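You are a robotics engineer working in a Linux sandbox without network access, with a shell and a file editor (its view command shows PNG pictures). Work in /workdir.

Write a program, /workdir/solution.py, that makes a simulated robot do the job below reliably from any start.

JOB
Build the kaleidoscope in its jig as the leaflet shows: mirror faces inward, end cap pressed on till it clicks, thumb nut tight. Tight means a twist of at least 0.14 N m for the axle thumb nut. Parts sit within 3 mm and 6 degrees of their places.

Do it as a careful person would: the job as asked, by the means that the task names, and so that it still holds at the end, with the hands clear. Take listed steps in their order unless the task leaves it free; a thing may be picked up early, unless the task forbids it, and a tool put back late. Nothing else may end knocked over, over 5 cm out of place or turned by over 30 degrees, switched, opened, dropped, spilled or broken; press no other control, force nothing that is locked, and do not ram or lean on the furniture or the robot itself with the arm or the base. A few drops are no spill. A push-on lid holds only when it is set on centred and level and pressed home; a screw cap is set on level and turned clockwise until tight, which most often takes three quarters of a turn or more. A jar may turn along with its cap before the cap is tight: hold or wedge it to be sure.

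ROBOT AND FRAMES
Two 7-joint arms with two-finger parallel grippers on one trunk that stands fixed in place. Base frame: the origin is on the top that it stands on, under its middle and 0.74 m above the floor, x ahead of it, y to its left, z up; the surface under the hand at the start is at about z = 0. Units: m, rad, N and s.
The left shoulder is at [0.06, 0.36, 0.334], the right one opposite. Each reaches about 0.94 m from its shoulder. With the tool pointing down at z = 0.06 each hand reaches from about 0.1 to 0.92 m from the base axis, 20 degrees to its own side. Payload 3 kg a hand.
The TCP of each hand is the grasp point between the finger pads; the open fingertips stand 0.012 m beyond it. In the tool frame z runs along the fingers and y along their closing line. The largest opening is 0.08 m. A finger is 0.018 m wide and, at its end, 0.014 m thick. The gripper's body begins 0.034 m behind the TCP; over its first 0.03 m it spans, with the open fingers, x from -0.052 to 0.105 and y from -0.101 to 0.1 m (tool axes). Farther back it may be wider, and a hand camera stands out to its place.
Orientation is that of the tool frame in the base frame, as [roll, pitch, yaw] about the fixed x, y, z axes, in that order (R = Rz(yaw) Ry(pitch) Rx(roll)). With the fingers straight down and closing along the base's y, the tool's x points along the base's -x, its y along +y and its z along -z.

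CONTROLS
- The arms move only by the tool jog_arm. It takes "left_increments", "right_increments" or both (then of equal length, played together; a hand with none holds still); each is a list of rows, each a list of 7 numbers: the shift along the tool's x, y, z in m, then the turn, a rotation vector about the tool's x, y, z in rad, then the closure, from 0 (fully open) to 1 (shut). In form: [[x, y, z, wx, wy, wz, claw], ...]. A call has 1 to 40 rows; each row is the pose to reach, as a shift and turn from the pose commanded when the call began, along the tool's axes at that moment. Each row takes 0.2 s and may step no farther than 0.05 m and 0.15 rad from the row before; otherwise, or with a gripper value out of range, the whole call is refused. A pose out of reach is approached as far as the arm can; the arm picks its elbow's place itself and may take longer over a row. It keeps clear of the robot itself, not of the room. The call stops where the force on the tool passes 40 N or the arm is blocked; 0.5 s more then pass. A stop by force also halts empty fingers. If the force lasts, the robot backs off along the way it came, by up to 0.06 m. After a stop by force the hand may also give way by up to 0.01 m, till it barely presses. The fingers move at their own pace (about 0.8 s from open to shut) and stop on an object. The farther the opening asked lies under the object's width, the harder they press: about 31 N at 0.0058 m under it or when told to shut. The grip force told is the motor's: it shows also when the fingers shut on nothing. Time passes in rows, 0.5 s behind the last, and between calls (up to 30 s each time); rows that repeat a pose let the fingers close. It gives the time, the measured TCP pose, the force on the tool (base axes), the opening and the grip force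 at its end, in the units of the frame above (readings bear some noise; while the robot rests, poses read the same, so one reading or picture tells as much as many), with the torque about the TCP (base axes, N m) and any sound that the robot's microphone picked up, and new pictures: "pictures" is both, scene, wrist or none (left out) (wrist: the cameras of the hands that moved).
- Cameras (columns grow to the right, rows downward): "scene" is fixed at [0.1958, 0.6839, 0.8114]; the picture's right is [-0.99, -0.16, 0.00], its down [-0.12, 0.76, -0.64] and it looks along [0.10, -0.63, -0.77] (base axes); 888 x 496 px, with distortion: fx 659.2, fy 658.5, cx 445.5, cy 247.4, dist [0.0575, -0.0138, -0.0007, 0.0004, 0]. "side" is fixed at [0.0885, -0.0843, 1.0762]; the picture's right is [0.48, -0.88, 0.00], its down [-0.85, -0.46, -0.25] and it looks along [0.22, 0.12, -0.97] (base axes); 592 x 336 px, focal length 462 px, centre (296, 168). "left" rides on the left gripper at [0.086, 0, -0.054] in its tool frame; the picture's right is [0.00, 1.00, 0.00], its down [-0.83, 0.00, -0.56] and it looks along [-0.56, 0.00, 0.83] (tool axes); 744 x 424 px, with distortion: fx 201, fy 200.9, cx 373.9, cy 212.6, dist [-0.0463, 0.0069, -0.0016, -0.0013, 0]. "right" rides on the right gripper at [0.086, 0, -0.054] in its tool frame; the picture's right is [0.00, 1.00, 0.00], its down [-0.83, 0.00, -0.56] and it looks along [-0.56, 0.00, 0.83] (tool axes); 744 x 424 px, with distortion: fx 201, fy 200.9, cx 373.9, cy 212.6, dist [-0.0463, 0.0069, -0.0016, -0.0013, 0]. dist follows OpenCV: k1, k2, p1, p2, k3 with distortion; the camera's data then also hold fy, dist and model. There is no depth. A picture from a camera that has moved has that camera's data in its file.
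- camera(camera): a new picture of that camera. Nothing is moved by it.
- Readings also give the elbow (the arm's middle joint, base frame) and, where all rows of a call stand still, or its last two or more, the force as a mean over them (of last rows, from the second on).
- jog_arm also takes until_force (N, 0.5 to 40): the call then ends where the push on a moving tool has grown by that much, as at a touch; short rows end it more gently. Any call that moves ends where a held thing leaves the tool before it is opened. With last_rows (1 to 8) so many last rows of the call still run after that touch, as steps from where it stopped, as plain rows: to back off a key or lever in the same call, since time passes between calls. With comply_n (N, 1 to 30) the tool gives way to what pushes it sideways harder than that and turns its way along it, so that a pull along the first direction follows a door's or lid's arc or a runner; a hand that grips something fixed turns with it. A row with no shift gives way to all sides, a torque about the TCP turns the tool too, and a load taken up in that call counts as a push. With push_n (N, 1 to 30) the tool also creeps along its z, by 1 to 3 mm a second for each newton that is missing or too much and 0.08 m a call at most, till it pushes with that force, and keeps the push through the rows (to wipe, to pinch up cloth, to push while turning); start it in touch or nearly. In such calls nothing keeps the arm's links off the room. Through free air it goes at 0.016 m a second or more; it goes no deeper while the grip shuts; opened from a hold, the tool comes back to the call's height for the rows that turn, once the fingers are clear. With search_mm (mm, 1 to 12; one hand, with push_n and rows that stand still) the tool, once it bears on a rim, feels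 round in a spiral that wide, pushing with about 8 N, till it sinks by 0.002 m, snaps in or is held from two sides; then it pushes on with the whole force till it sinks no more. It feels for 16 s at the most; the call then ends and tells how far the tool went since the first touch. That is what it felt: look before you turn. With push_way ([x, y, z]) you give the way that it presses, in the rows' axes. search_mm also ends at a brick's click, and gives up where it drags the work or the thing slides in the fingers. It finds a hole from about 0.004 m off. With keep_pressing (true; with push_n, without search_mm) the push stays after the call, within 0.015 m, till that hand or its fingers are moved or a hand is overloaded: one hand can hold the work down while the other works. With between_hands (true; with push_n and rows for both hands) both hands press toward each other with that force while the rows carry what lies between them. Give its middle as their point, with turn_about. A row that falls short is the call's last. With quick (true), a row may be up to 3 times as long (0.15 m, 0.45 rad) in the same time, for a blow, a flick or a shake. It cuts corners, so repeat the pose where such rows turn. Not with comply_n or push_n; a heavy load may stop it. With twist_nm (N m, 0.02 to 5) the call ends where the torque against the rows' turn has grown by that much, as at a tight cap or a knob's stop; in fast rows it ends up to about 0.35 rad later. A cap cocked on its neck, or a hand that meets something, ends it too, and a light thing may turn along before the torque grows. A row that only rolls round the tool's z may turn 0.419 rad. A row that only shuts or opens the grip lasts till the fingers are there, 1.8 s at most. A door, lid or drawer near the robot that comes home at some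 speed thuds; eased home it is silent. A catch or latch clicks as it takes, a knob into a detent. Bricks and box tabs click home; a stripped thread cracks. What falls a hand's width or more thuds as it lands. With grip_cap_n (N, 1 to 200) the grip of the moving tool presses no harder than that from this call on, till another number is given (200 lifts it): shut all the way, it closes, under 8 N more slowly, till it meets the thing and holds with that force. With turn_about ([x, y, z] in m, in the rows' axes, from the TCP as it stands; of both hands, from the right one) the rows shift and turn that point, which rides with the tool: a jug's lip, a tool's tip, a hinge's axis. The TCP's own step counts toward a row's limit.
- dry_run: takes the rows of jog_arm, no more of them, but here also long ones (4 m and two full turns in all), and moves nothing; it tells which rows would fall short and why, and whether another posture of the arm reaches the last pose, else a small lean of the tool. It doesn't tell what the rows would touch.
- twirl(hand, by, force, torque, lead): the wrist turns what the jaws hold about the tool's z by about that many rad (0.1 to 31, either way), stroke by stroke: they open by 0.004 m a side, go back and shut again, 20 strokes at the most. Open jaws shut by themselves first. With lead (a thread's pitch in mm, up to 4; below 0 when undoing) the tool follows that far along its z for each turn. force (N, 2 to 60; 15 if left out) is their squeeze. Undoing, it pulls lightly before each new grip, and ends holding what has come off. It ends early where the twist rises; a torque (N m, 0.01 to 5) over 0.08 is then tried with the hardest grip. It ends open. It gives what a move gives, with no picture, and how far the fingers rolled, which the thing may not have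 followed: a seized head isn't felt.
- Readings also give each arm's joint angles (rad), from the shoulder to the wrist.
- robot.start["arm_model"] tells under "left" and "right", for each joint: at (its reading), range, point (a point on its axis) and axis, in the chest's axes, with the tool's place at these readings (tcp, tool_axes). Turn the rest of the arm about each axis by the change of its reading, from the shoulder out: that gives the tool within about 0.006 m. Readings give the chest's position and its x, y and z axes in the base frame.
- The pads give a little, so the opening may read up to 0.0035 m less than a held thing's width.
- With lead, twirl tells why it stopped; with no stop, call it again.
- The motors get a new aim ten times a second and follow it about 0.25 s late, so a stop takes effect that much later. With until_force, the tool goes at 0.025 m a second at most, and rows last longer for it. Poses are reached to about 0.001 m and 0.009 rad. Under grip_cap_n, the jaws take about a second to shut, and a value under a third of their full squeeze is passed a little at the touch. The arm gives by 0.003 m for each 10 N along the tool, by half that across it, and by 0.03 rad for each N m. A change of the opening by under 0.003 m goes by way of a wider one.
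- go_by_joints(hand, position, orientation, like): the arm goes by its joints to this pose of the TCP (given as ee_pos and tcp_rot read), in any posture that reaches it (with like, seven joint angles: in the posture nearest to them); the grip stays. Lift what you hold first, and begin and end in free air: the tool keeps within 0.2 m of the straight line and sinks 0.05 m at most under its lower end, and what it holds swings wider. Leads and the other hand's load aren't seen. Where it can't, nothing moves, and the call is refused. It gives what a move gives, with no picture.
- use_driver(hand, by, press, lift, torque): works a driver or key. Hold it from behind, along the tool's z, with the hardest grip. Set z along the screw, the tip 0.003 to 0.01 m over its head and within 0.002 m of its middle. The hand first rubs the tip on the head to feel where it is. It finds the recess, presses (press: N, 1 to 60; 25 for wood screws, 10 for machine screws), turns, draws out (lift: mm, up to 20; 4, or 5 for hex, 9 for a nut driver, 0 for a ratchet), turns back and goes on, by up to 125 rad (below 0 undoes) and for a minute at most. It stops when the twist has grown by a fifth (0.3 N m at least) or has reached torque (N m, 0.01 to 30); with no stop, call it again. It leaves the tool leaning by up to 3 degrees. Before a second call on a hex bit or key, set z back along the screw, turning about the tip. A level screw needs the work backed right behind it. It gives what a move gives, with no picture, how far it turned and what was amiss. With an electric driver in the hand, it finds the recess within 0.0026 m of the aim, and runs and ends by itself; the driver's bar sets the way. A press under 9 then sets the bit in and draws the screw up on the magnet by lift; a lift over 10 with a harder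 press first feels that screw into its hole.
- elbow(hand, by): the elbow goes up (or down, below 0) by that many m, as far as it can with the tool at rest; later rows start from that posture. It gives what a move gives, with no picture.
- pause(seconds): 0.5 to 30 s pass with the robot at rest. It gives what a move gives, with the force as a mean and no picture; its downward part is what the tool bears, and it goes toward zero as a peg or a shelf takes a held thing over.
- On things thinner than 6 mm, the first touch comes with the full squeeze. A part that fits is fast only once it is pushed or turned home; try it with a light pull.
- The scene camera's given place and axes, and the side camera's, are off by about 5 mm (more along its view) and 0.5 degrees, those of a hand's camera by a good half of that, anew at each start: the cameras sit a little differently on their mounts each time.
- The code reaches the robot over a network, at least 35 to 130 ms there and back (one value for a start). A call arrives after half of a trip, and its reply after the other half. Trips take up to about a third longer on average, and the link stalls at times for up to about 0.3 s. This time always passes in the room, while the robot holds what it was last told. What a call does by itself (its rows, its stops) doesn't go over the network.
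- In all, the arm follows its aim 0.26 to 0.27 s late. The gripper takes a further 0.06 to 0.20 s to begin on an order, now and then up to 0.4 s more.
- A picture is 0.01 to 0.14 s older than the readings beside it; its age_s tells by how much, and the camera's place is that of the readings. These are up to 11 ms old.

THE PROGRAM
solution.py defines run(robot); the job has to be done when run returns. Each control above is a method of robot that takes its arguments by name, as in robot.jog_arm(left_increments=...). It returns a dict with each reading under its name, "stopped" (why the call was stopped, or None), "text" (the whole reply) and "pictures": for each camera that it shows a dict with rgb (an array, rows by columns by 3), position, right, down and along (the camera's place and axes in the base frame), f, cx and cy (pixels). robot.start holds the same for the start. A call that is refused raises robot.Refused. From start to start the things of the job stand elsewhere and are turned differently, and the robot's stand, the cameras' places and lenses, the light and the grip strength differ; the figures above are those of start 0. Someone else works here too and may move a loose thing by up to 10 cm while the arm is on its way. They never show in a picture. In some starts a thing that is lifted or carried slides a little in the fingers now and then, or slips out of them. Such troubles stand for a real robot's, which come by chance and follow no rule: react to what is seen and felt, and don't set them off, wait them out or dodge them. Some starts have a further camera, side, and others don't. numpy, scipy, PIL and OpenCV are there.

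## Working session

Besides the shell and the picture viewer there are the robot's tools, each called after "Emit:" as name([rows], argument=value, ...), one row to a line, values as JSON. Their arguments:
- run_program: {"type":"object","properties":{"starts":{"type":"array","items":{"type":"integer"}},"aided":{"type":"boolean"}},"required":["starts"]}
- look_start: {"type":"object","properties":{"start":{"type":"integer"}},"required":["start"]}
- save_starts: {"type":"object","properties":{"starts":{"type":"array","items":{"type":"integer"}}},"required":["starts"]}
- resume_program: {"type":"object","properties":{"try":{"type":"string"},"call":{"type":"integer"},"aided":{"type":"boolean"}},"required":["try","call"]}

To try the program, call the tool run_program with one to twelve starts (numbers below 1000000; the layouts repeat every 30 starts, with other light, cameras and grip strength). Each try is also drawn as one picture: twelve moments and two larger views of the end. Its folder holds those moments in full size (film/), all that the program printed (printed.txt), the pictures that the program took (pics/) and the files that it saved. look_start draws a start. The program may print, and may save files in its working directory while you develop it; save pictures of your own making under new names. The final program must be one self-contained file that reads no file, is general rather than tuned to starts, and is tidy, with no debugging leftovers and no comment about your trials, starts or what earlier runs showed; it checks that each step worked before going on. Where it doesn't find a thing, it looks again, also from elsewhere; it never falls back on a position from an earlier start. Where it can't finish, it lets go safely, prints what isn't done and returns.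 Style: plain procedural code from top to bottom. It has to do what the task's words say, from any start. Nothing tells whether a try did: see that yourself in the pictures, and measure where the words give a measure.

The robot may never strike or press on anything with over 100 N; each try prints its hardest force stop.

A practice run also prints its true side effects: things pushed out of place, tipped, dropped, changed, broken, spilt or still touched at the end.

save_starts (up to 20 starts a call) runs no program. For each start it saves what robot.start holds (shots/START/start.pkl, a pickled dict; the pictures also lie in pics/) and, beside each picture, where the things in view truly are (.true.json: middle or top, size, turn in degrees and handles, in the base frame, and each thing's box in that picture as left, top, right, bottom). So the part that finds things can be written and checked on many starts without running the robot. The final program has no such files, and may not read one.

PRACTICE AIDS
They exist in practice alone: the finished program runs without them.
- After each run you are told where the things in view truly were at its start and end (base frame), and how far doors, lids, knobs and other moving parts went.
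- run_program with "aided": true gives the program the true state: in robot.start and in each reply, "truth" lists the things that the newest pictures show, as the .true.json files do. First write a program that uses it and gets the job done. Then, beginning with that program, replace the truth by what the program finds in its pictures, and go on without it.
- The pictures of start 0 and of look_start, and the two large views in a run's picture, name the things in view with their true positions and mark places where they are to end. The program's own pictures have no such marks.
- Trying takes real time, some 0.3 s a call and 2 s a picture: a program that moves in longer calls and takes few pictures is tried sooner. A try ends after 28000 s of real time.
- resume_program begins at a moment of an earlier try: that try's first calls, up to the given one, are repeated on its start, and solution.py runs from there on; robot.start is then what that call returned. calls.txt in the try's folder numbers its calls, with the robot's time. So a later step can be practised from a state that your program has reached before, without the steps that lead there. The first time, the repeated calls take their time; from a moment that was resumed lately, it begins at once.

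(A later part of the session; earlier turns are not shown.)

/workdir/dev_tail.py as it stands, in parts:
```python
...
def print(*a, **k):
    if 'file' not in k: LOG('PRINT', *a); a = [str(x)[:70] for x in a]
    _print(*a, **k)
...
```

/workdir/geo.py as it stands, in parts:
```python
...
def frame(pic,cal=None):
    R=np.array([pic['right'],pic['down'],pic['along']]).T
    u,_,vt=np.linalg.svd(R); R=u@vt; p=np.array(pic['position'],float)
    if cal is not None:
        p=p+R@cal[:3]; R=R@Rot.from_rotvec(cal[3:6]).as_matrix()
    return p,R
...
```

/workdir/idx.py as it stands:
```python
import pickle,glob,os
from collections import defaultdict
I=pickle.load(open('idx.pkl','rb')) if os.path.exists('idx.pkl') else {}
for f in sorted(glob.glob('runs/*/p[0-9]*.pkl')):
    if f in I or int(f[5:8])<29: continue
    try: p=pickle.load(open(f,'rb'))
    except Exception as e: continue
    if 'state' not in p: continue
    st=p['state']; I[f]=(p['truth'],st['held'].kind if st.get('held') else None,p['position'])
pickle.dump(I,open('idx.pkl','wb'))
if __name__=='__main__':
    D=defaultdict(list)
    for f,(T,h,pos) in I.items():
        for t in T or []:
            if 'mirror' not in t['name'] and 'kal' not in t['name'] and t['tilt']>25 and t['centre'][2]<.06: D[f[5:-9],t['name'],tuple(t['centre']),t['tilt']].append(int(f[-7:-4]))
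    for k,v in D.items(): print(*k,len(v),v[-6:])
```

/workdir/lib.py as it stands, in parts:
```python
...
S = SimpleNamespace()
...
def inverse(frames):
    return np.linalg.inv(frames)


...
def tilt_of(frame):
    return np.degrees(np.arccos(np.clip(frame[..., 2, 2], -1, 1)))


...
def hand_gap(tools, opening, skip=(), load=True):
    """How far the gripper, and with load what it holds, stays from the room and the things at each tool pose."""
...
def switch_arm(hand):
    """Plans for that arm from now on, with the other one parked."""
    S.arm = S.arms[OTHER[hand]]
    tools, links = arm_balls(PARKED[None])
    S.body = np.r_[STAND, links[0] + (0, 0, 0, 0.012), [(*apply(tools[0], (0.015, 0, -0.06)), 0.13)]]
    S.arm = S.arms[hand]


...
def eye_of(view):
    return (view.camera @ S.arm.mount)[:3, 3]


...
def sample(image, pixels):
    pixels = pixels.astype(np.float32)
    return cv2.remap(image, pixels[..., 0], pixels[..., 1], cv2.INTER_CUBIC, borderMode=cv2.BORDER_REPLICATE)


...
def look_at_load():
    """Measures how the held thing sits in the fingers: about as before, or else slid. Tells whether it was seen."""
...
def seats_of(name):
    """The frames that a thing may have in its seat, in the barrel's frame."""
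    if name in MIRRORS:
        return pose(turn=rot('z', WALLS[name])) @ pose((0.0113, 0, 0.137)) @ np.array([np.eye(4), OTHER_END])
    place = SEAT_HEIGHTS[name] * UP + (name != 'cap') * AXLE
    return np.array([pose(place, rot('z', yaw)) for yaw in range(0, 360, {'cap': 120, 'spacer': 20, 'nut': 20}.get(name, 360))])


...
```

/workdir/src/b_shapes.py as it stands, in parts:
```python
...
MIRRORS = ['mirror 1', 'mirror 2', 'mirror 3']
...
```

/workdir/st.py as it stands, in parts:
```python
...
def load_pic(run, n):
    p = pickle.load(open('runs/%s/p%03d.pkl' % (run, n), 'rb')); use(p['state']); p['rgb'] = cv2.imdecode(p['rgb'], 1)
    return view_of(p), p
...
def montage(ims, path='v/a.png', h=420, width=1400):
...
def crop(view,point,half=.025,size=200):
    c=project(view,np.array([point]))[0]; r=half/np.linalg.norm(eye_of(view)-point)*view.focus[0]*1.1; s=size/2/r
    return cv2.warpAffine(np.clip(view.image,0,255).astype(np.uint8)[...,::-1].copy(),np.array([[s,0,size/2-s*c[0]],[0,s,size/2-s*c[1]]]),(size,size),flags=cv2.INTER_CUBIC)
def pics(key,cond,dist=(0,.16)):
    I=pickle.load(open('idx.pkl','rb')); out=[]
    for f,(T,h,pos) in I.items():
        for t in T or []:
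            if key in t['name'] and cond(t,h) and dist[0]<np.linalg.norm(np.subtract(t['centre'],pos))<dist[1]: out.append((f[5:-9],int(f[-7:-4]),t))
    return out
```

```bash
cd /workdir && for s in 48 58; do grep -n "PRINT\|=== STEP" runs/040_start$s/log.txt | cut -c1-110; done; grep -B14 -m1 "turned in the fingers" runs/040_start48/log.txt | cut -c1-170;  grep -B14 -m1 "turned in the fingers" runs/040_start58/log.txt | cut -c1-170
```

```text
1:=== STEP survey after call 0
27:=== STEP mirror 1 after call 20
65:=== STEP mirror 2 after call 50
111:=== STEP mirror 3 after call 86
152:=== STEP cap after call 115
177:PRINT cap: the part has turned in the fingers
213:PRINT cap: the part has turned in the fingers
262:=== STEP room for the wheels after call 197
296:=== STEP red wheel after call 223
332:=== STEP spacer after call 249
367:=== STEP green wheel after call 276
396:PRINT green wheel: the arm fell short in a straight move
406:PRINT green wheel: the arm fell short in a straight move
415:PRINT green wheel: the arm fell short in a straight move
429:PRINT green wheel: the arm fell short in a straight move
493:=== STEP nut after call 361
563:PRINT The kaleidoscope is built.
1:=== STEP survey after call 0
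28:=== STEP mirror 1 after call 21
66:=== STEP mirror 2 after call 51
103:=== STEP mirror 3 after call 78
168:=== STEP cap after call 123
192:PRINT cap: the part has turned in the fingers
223:PRINT cap: the part has slipped out of the fingers
244:PRINT cap: the fingers touched something on the way to the cap
272:PRINT cap: the cap does not lie as it did
282:PRINT cap: the cap does not lie as it did
292:PRINT cap: the cap does not lie as it did
307:PRINT cap: the fingers touched something on the way to the cap
323:PRINT cap: the fingers touched something on the way to the cap
335:PRINT cap: the cap does not lie as it did
343:PRINT Not done: cap, room for the wheels, red wheel, spacer, green wheel, nut
    fit cap 1.00 132 moved [ 0.2  -0.17  0.    0.    0.    0.09] at [260.39  53.2   12.  ] 
  124 jogR t194/518 [261.3  53.   43.9] [ 0.66  0.42  0.4   2.42 -0.13  0.48  0.71] w38.1 F [0.9, -0.9, 0.4] -0.04 {'until_force': 4}  
  125 jogR t196/524 [261.3  53.   44. ] [ 0.66  0.42  0.4   2.42 -0.13  0.48  0.71] w25.1 F [1.0, 0.6, 0.0] 0.0   
  126 jogR t199/532 [260.9  52.7 103.3] [ 0.6   0.26  0.48  2.44 -0.02  0.62  0.64] w25.1 F [-0.1, 0.2, -0.2] 0.05 {'until_force': 10}  
> carry_to_seat cap 0.09
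  127 go_R t202/538 [317.6  18.5 180.9] [ 0.57  0.02  0.41  2.46 -0.05  0.76 -0.17] w25.1 F [0.0, -0.1, -0.4] 0.01   
  128 go_R t204/542 [353.8 -25.2 263.3] [ 0.62 -0.2   0.26  2.48 -0.09  0.89 -0.96] w25.1 F [-0.5, 0.2, -1.1] -0.01   
  129 go_R t206/546 [369.8 -78.8 343.9] [ 0.65 -0.43  0.14  2.49 -0.13  1.04 -1.77] w25.1 F [-0.2, -0.4, -1.2] 0.0   
  130 go_R t206/549 [369.9 -79.1 294.2] [ 0.64 -0.37  0.14  2.57 -0.15  0.9  -1.74] w25.1 F [-0.1, 0.7, -0.9] 0.01   
  131 go_R t208/552 [369.7 -78.9 243.5] [ 0.63 -0.28  0.15  2.63 -0.18  0.75 -1.7 ] w25.1 F [0.9, 0.3, -1.3] 0.0   
> line_up 0.04
  133 PIC 25 drift [0.  0.  0.3]
      truth brass end cap [0.375, -0.087, 0.224] 30.0 0 [0.212, 0.236]
    fit cap 0.99 100 moved [ 0.31  0.17 -0.05  0.17  0.29  0.01] at [369.88 -79.08 211.74] 
PRINT cap: the part has turned in the fingers
  131 PIC 25 drift [0.1 0.  0.1]
    fit cap 0.99 129 moved [ 0.02 -0.25  0.    0.    0.   -0.69] at [297.12 130.07  12.  ] 
  132 jogR t198/541 [297.5 129.5  43.7] [0.83 0.53 0.26 2.22 0.12 0.41 1.48] w38.3 F [0.6, -0.2, -0.4] -0.01 {'until_force': 4}  
  133 jogR t200/546 [297.5 129.5  43.7] [0.83 0.53 0.26 2.22 0.12 0.41 1.48] w25.5 F [0.7, -0.2, 0.1] 0.02   
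  134 jogR t203/553 [298.3 130.2 103.6] [0.81 0.38 0.28 2.24 0.15 0.53 1.48] w25.5 F [0.1, -0.6, -0.7] -0.02 {'until_force': 10}  
> carry_to_seat cap 0.09
  135 go_R t206/560 [337.5  71.4 177.5] [0.7  0.13 0.29 2.35 0.03 0.65 0.42] w25.5 F [-0.5, -0.1, 0.2] 0.01   
  136 go_R t208/564 [361.4  -0.5 241.5] [ 0.63 -0.12  0.26  2.47 -0.04  0.77 -0.67] w25.5 F [-0.4, -0.4, -1.5] 0.02   
  137 go_R t210/569 [369.5 -79.  293.4] [ 0.69 -0.37  0.1   2.58 -0.17  0.89 -1.71] w25.5 F [-0.2, 0.6, -1.4] 0.02   
  138 go_R t211/571 [370.  -78.8 243.5] [ 0.67 -0.28  0.11  2.64 -0.21  0.74 -1.67] w25.5 F [0.5, -0.3, -1.4] -0.02   
> line_up 0.04
  140 PIC 26 drift [-0.1 -0.1  0.1]
      truth brass end cap [0.362, -0.079, 0.224] -90.0 0 [0.212, 0.236]
    fit cap 0.97 98 moved [-0.06 -0.33 -0.1   0.69 -0.08  0.55] at [370.18 -78.99 211.8 ] 
PRINT cap: the part has turned in the fingers
```

```bash
cd /workdir && cat > t1.py <<'E'
from st import *
for run,n in (('040_start48',25),('040_start58',26)):
    v,p=load_pic(run,n); switch_arm(S.arm.hand)
    for k in range(2):
        g=inverse(S.grip)[None]
        for seat in seats_of('cap'):
            tools=S.things['barrel'].frame@seat@g
            yaws=(S.arm.sense*np.degrees(np.arctan2(-tools[:,0,1],tools[:,1,1]))+115)%360-115
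            print(run,k,yaws,180-tilt_of(tools),hand_gap(tools,.036,('cap',*MIRRORS),load=False)*1000)
        lib.shoot=lambda:v
        look_at_load()
E
python t1.py; sed -n 385,432p runs/040_start48/log.txt | cut -c1-150
```

```text
040_start48 0 [29.67] [10.03] [-12.43]
040_start48 0 [149.67] [10.03] [3.41]
040_start48 0 [-90.33] [10.03] [-12.97]
040_start48 1 [29.66] [9.86] [-11.83]
040_start48 1 [149.66] [9.86] [2.85]
040_start48 1 [-90.34] [9.86] [-13.12]
040_start58 0 [-90.57] [10.09] [-13.44]
040_start58 0 [29.43] [10.09] [-12.41]
040_start58 0 [149.43] [10.09] [3.37]
040_start58 1 [-91.12] [9.4] [-13.53]
040_start58 1 [28.88] [9.4] [-10.99]
040_start58 1 [148.88] [9.4] [2.14]
    fit board 1.00 2018 moved [0. 0. 0. 0. 0. 0.] at [369.54 -79.33  -0.  ] mount [-1.32  0.25 -6.4   0.05  0.13  0.33]
    fit board 0.97 2287 moved [0. 0. 0. 0. 0. 0.] at [369.54 -79.33  -0.  ] mount [-1.31  0.2  -6.53  0.04  0.13  0.33]
  295 jogL t500/1183 [369.8 -79.  265.7] [ 0.79  0.05  0.16  2.19 -0.01  0.91 -2.18] w28.0 F [-0.4, -0.4, 1.0] -0.01   
  296 go_L t503/1187 [ 212.6 -334.    90.1] [ 0.76  1.    0.79  1.47 -0.79  1.   -1.24] w28.0 F [-0.1, -0.6, 0.2] 0.03   
  298 PIC 58 drift [ 0.1 -0.1  0. ]
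    fit green wheel 0.99 196 moved [ 0.21 -0.15  0.    0.    0.    0.  ] at [ 212.81 -334.11   12.  ] 
    best_pose 0.98 tilt 0
  299 jogL t506/1193 [ 213.3 -333.9   58.3] [ 0.78  1.05  0.75  1.45 -0.81  0.96 -1.24] w28.0 F [-1.1, 1.5, 0.3] -0.02 {'until_force': 4}  
  301 PIC 59 drift [0.  0.  0.1]
    fit green wheel 0.97 219 moved [-0.26  0.21  0.    0.    0.   -0.  ] at [ 212.7  -333.79   12.  ] 
  302 jogL t509/1197 [ 212.4 -333.6   48.9] [ 0.79  1.07  0.74  1.45 -0.82  0.95 -1.23] w28.0 F [0.4, 0.1, 0.1] -0.01 {'until_force': 4} {'left hand o
PRINT green wheel: the arm fell short in a straight move
> get_clear
  303 jogL t510/1198 [ 212.5 -333.6   48.7] [ 0.79  1.07  0.74  1.45 -0.82  0.95 -1.23] w28.0 F [-0.2, 0.3, 0.7] 0.0   
> pick green wheel
    effort green wheel left 1.19
    effort green wheel right 5.96
  304 jogL t513/1203 [ 212.5 -333.6   48.7] [ 0.79  1.07  0.74  1.45 -0.82  0.95 -1.23] w28.0 F [-0.1, 0.2, 0.0] 0.03   
  - REFUSED go_by_joints left [ 212.7  -333.79   90.  ] [ 0.65  1.13  0.98  1.45 -0.99  1.11 -0.82] from [ 0.79  1.07  0.74  1.45 -0.82  0.95 -1.23] i
  - REFUSED go_by_joints left [ 209.11 -333.55   60.17] [ 0.74  1.09  0.82  1.45 -0.88  1.   -1.1 ] from [ 0.79  1.07  0.74  1.45 -0.82  0.95 -1.23] i
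  305 jogL t514/1205 [ 212.5 -333.5   48.7] [ 0.79  1.07  0.74  1.45 -0.82  0.95 -1.23] w28.0 F [-0.4, 0.4, -0.2] -0.01 {'until_force': 8} {'left hand
PRINT green wheel: the arm fell short in a straight move
> get_clear
  306 jogL t516/1207 [ 212.5 -333.5   48.7] [ 0.79  1.07  0.74  1.45 -0.82  0.95 -1.23] w28.0 F [1.1, 0.0, 1.8] 0.0   
> pick green wheel
    effort green wheel left 1.19
    effort green wheel right 5.96
  307 jogL t519/1211 [ 212.5 -333.5   48.7] [ 0.79  1.07  0.74  1.45 -0.82  0.95 -1.23] w28.0 F [0.7, 0.2, 0.6] 0.0   
  - REFUSED go_by_joints left [ 211.56 -334.23   99.07] [ 0.76  0.99  0.79  1.48 -0.78  1.01 -1.25] from [ 0.79  1.07  0.74  1.45 -0.82  0.95 -1.23] i
  308 jogL t520/1214 [ 212.9 -334.    60.4] [ 0.78  1.05  0.75  1.46 -0.81  0.96 -1.24] w28.0 F [-0.6, 0.2, -0.3] 0.01 {'until_force': 8} {'left hand 
PRINT green wheel: the arm fell short in a straight move
> get_clear
  309 jogL t522/1215 [ 212.8 -334.1   60.2] [ 0.78  1.05  0.75  1.46 -0.81  0.96 -1.24] w28.0 F [-0.5, 0.5, -0.5] 0.01   
> pick green wheel
    effort green wheel left 1.19
    effort green wheel right 5.96
  310 jogL t525/1221 [ 212.8 -334.1   60.3] [ 0.78  1.05  0.75  1.46 -0.81  0.96 -1.24] w28.0 F [0.1, -0.6, 0.4] -0.01   
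  311 go_L t526/1222 [ 212.9 -333.4  109.6] [ 0.75  0.96  0.79  1.48 -0.76  1.02 -1.25] w28.0 F [-0.2, 0.1, 0.7] 0.02   
  312 go_L t527/1224 [ 212.9 -333.3  159.5] [ 0.73  0.89  0.84  1.49 -0.71  1.08 -1.27] w28.0 F [0.2, -0.6, -1.0] -0.03   
  - REFUSED go_by_joints left [ 212.7  -333.79   90.  ] [ 0.65  1.13  0.98  1.45 -0.99  1.11 -0.82] from [ 0.73  0.89  0.84  1.49 -0.71  1.08 -1.27] i
  313 go_L t528/1225 [ 212.4 -333.6  135.3] [ 0.71  0.96  0.88  1.48 -0.79  1.09 -1.13] w28.0 F [0.0, -0.5, -0.3] 0.02   
  314 go_L t530/1226 [ 212.7 -333.5  111.4] [ 0.69  1.04  0.92  1.46 -0.88  1.09 -0.97] w28.0 F [0.1, 0.9, 0.6] 0.0   
  - REFUSED go_by_joints left [ 212.7  -333.79   90.  ] [ 0.65  1.13  0.98  1.45 -0.99  1.11 -0.82] from [ 0.69  1.04  0.92  1.46 -0.88  1.09 -0.97] i
  315 jogL t530/1228 [ 212.6 -333.6  108.1] [ 0.69  1.04  0.91  1.46 -0.88  1.09 -0.96] w28.0 F [0.5, -0.1, -0.1] 0.01 {'until_force': 8} {'left hand 
PRINT green wheel: the arm fell short in a straight move
> get_clear
  316 jogL t532/1229 [ 212.8 -333.6  108.2] [ 0.69  1.04  0.91  1.46 -0.88  1.09 -0.96] w28.0 F [0.4, 0.0, 0.8] -0.01   
> pick green wheel
```

```bash
cd /workdir && cat > t2.py <<'E'
from st import *
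ims=[]
for run,ns,key in (('040_start58',(24,25,36,37,39,40,44),'cap'),('037_start5',(21,23,25),'cap'),('037_start3',(19,21,23),'cap'),('037_start18',(20,22,24),'nut')):
    for n in ns:
        v,p=load_pic(run,n)
        for t in p['truth']:
            if key in t['name']:
                print(run,n,t['centre'],t['yaw'],t['tilt'],t['foot_top_z'],np.linalg.norm(eye_of(v)-t['centre']).round(3)); ims.append(crop(v,np.array(t['centre']),.04 if key=='cap' else .025,230))
montage(ims,h=230)
E
python t2.py
```

```text
040_start58 24 [0.305, 0.13, 0.024] 89.0 0 [0.012, 0.036] 0.171
040_start58 25 [0.305, 0.13, 0.024] 89.0 0 [0.012, 0.036] 0.144
040_start58 36 [0.431, -0.254, 0.024] 28.0 180 [0.012, 0.036] 0.338
040_start58 37 [0.431, -0.254, 0.024] 28.0 180 [0.012, 0.036] 0.474
040_start58 39 [0.431, -0.254, 0.024] 28.0 180 [0.012, 0.036] 0.344
040_start58 40 [0.431, -0.254, 0.024] 28.0 180 [0.012, 0.036] 0.176
040_start58 44 [0.431, -0.254, 0.024] 28.0 180 [0.012, 0.036] 0.143
037_start5 21 [0.3, -0.085, 0.024] 147.0 180 [0.012, 0.036] 0.196
037_start5 23 [0.3, -0.085, 0.024] 147.0 180 [0.012, 0.036] 0.296
037_start5 25 [0.3, -0.085, 0.024] 147.0 180 [0.012, 0.036] 0.405
037_start3 19 [0.254, -0.266, 0.026] 155.0 119 [-0.013, 0.064] 0.321
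037_start3 21 [0.254, -0.266, 0.026] 155.0 119 [-0.013, 0.064] 0.338
037_start3 23 [0.254, -0.266, 0.026] 155.0 119 [-0.013, 0.064] 0.373
037_start18 20 [0.484, -0.223, 0.019] -169.0 180 [0.012, 0.026] 0.239
037_start18 22 [0.484, -0.223, 0.019] -169.0 180 [0.012, 0.026] 0.238
037_start18 24 [0.484, -0.223, 0.019] -169.0 180 [0.012, 0.026] 0.283
```

View /workdir/v/a.png

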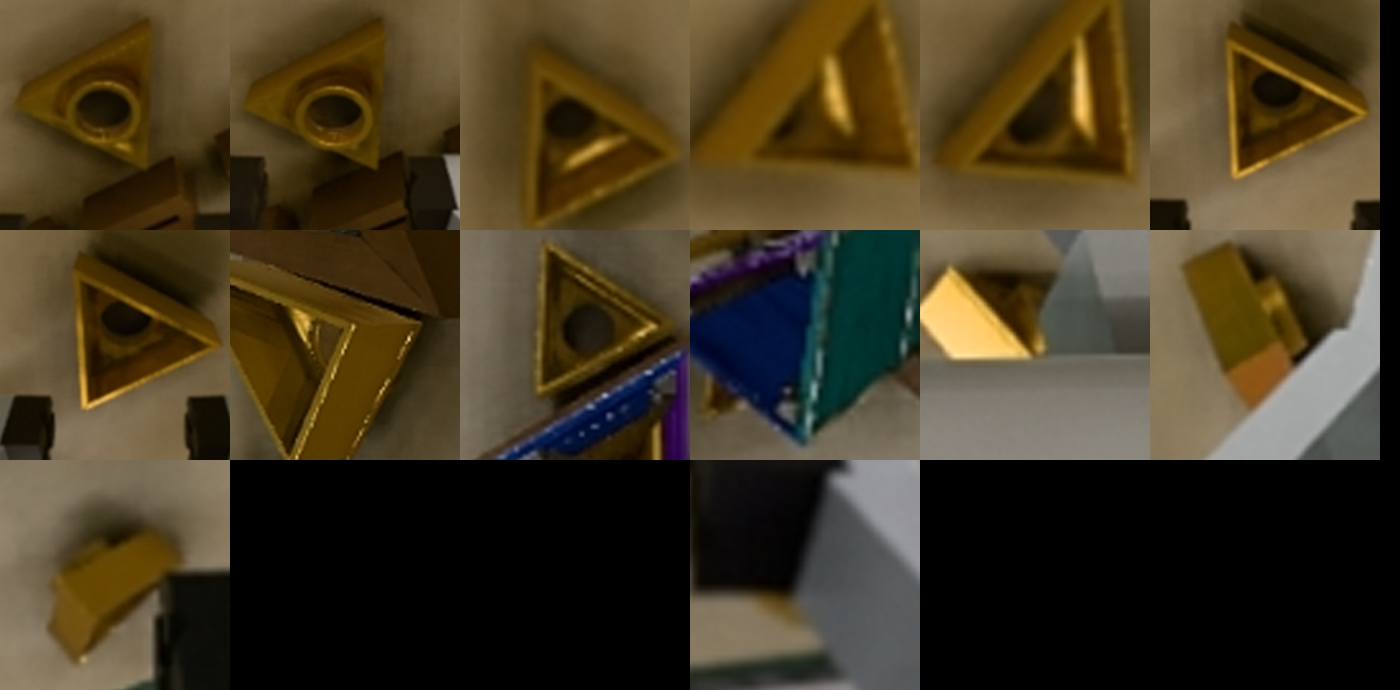

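```bash
cd /workdir && python idx.py | tail -50 | cut -c1-150; cat > t2.py <<'E'
from st import *
import random
random.seed(1)
ims=[]
for key,cond,k in (('spacer',lambda t,h:t['tilt']<5 and t['centre'][2]<.03,6),('spacer',lambda t,h:80<t['tilt']<100 and t['centre'][2]<.03,6),('nut',lambda t,h:t['tilt']<5 and t['centre'][2]<.03,6),('nut',lambda t,h:t['tilt']>20 and t['centre'][2]<.03,6)):
    L=pics(key,cond,(0,.2)); print(key,len(L))
    for run,n,t in random.sample(L,min(k,len(L))):
        v,p=load_pic(run,n); print(run,n,t['tilt'],end='; '); ims.append(crop(v,np.array(t['centre']),.018,230))
montage(ims,h=230)
E
python t2.py
```

```text
032_start9 black spacer (0.32, -0.459, 0.006) 90 13 [8, 9, 10, 11, 12, 13]
035_start15 axle thumb nut (0.141, -0.435, 0.012) 90 17 [12, 13, 14, 15, 16, 17]
037_start15 axle thumb nut (0.141, -0.435, 0.012) 90 23 [18, 19, 20, 21, 22, 23]
037_start18 axle thumb nut (0.484, -0.223, 0.019) 180 15 [20, 21, 22, 23, 24, 25]
037_start20 black spacer (0.236, -0.422, 0.018) 90 16 [19, 20, 21, 22, 23, 24]
037_start3 brass end cap (0.254, -0.266, 0.026) 119 9 [19, 20, 21, 22, 23, 24]
037_start5 brass end cap (0.3, -0.085, 0.024) 180 14 [21, 22, 23, 24, 25, 26]
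037_start9 black spacer (0.32, -0.459, 0.006) 90 9 [4, 5, 6, 7, 8, 9]
040_start45 axle thumb nut (0.141, -0.435, 0.012) 90 65 [60, 61, 62, 63, 64, 65]
040_start58 brass end cap (0.431, -0.254, 0.024) 180 16 [42, 43, 44, 45, 46, 47]
040_start69 black spacer (0.32, -0.459, 0.006) 90 39 [34, 35, 36, 37, 38, 39]
040_start69 black spacer (0.409, -0.283, 0.018) 90 3 [48, 49, 50]
spacer 108
032_start11 26 0; 040_start56 29 0; 040_start72 35 0; 040_start69 55 0; 031_start0 25 0; 032_start2 37 0; spacer 12
037_start20 12 90; 040_start69 38 90; 040_start69 49 90; 040_start69 48 90; 040_start69 25 90; 040_start69 39 90; nut 175
032_start4 38 0; 032_start13 37 0; 040_start58 34 0; 031_start0 29 0; 037_start9 23 0; 040_start48 44 0; nut 4
037_start18 23 180; 040_start45 49 90; 040_start45 48 90; 040_start45 50 90; 
```

View /workdir/v/a.png

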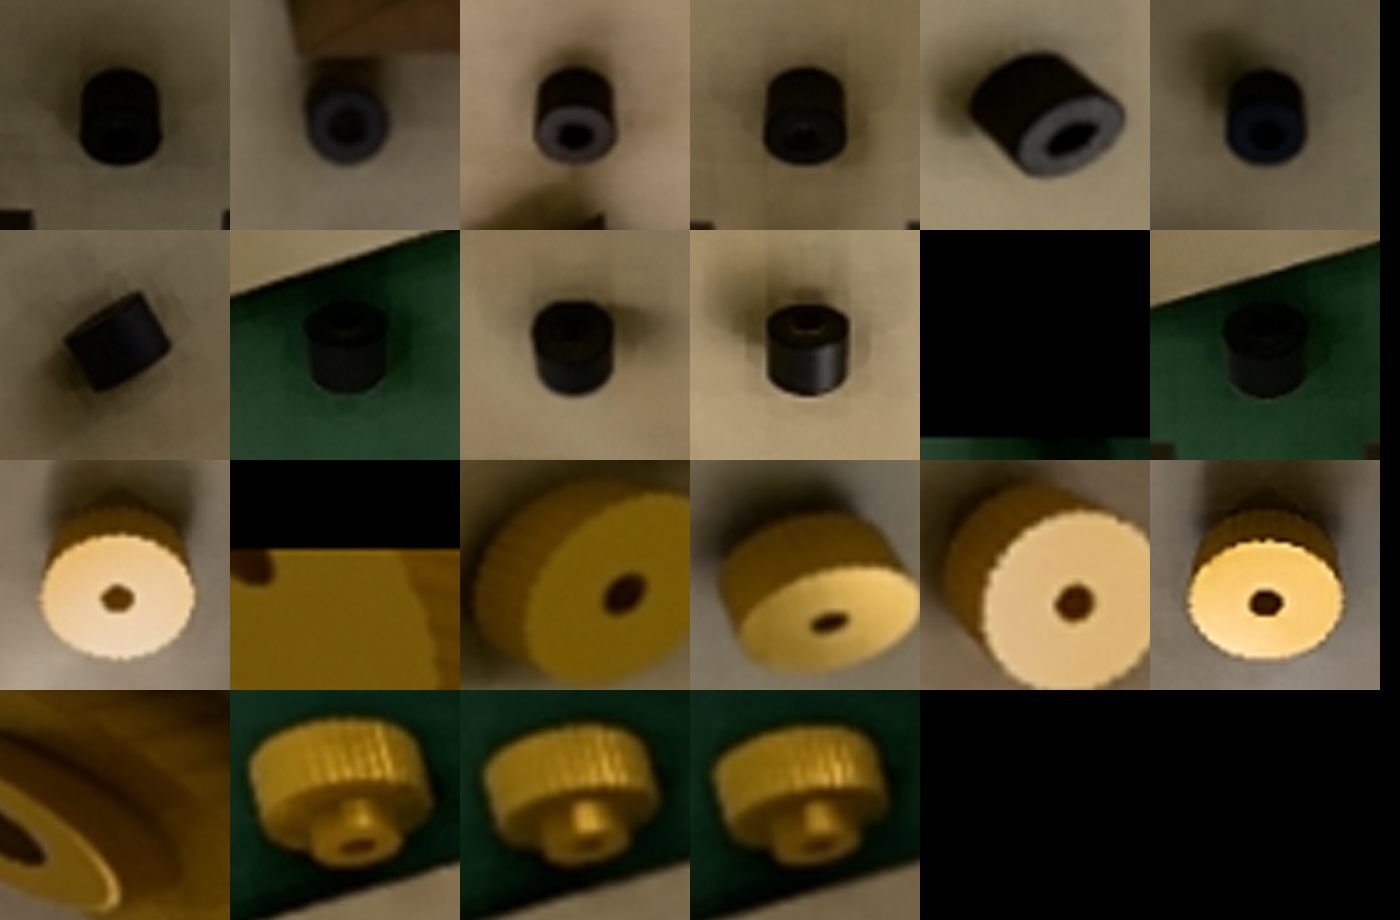

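```bash
cd /workdir && for f in runs/0[2-4]*/log.txt; do grep -q "slipped out" $f && { echo $f; grep -n "slipped out" $f | cut -d: -f1 | while read n; do head -$n $f | tac | awk '/^> pick/{exit} {print}' | tac | grep -v "fit\|truth\|PIC\|effort" | tail -9 | sed -e 's/  */ /g; s/\] \[[^]]*\] w/] w/; s/ F \[[^]]*\] [-0-9.]*//; s/\/[0-9]* / /' | cut -c1-90 | tr '\n' '|' | sed 's/[0-9]* go_. /go /g; s/[0-9]* jog. /jog /g; s/.until_force.: //g' ; echo; done; }; done 2>/dev/null | cut -c1-560
```

```text
runs/032_start10/log.txt
 93 jog t128 [315. 15.1 197.8] w44.4 | 94 go_ t129 [315. 15. 248.1] w44.4 | 95 go_ t131 [304.7 177.3 233.5] w44.4 | 96 go_ t133 [298.5 280.7 198.5] w44.4 | 98 jog t136 [297.7 280.1 166.4] w44.4 {4} | 100 jog t138 [295.3 280.2 139.1] w44.4 {4} | 101 jog t140 [295.2 280.2 139. ] w31.4 | 102 jog t142 [296.6 281.6 173.3] w0.0 {10} STOP stopped in row 9 (right ha|PRINT mirror 3: the part has slipped out of the fingers|
runs/032_start11/log.txt
 236 jog t409 [ 229.7 -250.9 30. ] w27.3 {4} | 237 jog t410 [ 229.6 -250.8 30.1] w15.3 |PRINT green wheel: the arm has no room for a straight move|> recover| 238 jog t412 [ 229.6 -250.8 30.1] w15.3 | 239 jog t413 [ 229.9 -250.5 50.4] w15.3 {12} |> carry_to_seat green wheel 0.05050000000000002| 240 go_ t416 [ 230.1 -249.6 100.2] w0.0 |PRINT green wheel: the part has slipped out of the fingers|
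runs/032_start13/log.txt
 181 go_ t267 [ 369.1 -130.9 249.7] w27.8 | 182 go_ t269 [ 458.9 -269.2 176. ] w27.8 | 183 go_ t270 [ 469.2 -453.2 89.3] w27.8 | best_pose 0.91 tilt 0| 185 jog t273 [ 469.5 -451.8 58. ] w27.8 {4} | 187 jog t275 [ 470.8 -452. 30. ] w27.8 {4} | 188 jog t277 [ 470.8 -452. 30. ] w15.4 | 189 jog t279 [ 470.1 -451. 57.9] w0.2 {10} STOP stopped in row 8 (right ha|PRINT red wheel: the part has slipped out of the fingers|
runs/032_start6/log.txt
 100 go_ t167 [ 426.9 -412.6 105. ] w38.3 | best_pose 0.97 tilt 0| 102 jog t170 [ 428.7 -411.9 73.4] w38.3 {4} | 104 jog t172 [ 428.5 -411.2 45.1] w38.3 {4} | 105 jog t174 [ 428.5 -411.2 45.2] w25.3 | 106 jog t178 [ 427.8 -411.9 105.7] w25.3 {10} |> carry_to_seat cap 0.09| 107 go_ t180 [ 444. -243. 195.2] w0.0 {'heard': 'thud'} |PRINT cap: the part has slipped out of the fingers|
runs/037_start6/log.txt
 jog t196 [ 195.9 -239.2 30.3] w15.4 | jog t199 [ 195.8 -238.7 91.1] w15.4 {10} |> put_down| go t202 [ 194.7 -238.3 139.8] w15.4 | go t203 [ 194.9 -237.5 189.8] w15.4 | go t205 [471.3 82.9 322.2] w15.4 | go t206 [470.6 81.9 242.7] w15.4 | go t208 [470.4 82.4 182.5] w0.0 {'heard': 'thud'} |PRINT red wheel: the part has slipped out of the fingers|
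runs/040_start45/log.txt
 go t250 [417.5 -78.8 204.9] w37.9 | go t251 [417.9 -79. 155.7] w37.9 | go t252 [417.6 -78.5 105.7] w37.9 | best_pose 0.98 tilt 0| jog t255 [416.9 -79.2 73.1] w37.9 {4} | jog t259 [416.5 -79.5 44.5] w37.9 {4} | jog t261 [416.5 -79.4 44.5] w24.7 | jog t264 [417. -79.4 105.1] w0.0 {10} |PRINT cap: the part has slipped out of the fingers|
 go t280 [417.1 -81.8 203.8] w38.5 | go t281 [417.7 -81.9 153.9] w38.5 | go t282 [417.1 -82.5 104.1] w38.5 | best_pose 0.98 tilt 0| jog t286 [418.1 -81.4 71.4] w38.5 {4} | jog t289 [417.4 -80.9 44. ] w38.5 {4} | jog t291 [417.4 -80.9 44.2] w24.8 | jog t293 [418.2 -81.1 69.2] w0.1 {10} STOP stopped in row 7 (left han|PRINT cap: the part has slipped out of the fingers|
 jog t365 [ 320. -129.4 200. ] w27.5 | go t370 [ 244.9 -400.8 92.4] w27.5 | best_pose 0.95 tilt 0| jog t373 [ 243.8 -400.9 59.9] w27.5 {4} | jog t376 [ 243.8 -400.4 31.8] w27.5 {4} | jog t378 [ 244. -400.4 31.9] w14.4 | jog t382 [ 244.7 -400.4 92.8] w0.0 {10} |PRINT red wheel: the part has slipped out of the fingers|
runs/040_start58/log.txt
 go t240 [ 410.8 -279.5 107.1] w38.5 | best_pose 0.86 tilt 0| jog t244 [ 410.4 -280.7 75.2] w38.5 {4} | jog t247 [ 409.7 -279.7 47.1] w38.5 {4} | jog t249 [ 409.7 -279.7 47.2] w25.2 | jog t252 [ 410.7 -279.7 106.4] w25.2 {10} |> carry_to_seat cap 0.09| go t254 [ 436.3 -207.7 176.2] w0.1 {'stopped (right hand)': 'the held thing left th|PRINT cap: the part has slipped out of the fingers|
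runs/040_start62/log.txt
 jog t214 [245.7 105.2 44.3] w25.2 | jog t217 [246.2 104.2 103.5] w25.2 {10} |> put_down| go t223 [245.3 104.8 153.7] w25.2 | go t224 [245.5 105.1 204. ] w25.2 | go t225 [246.3 105. 264.4] w25.2 | go t226 [245.8 105. 344.2] w25.2 | go t228 [ 474.2 -274.2 157.6] w0.0 {'heard': 'thud', 'stopped (right hand)': 'the h|PRINT cap: the part has slipped out of the fingers|
 go t304 [430.8 -2.9 189.6] w35.9 | go t305 [431.3 -3.3 139. ] w35.9 | go t306 [430.8 -3.4 88.8] w35.9 | best_pose 0.97 tilt 0| jog t309 [430.3 -4.9 57.9] w35.9 {4} | jog t313 [430.6 -4.3 28.2] w35.9 {4} | jog t315 [430.6 -4.3 28. ] w24.1 | jog t317 [429.9 -3.8 67.1] w0.0 {10} STOP stopped in row 9 (right han|PRINT room for the wheels: the part has slipped out of the fingers|
```

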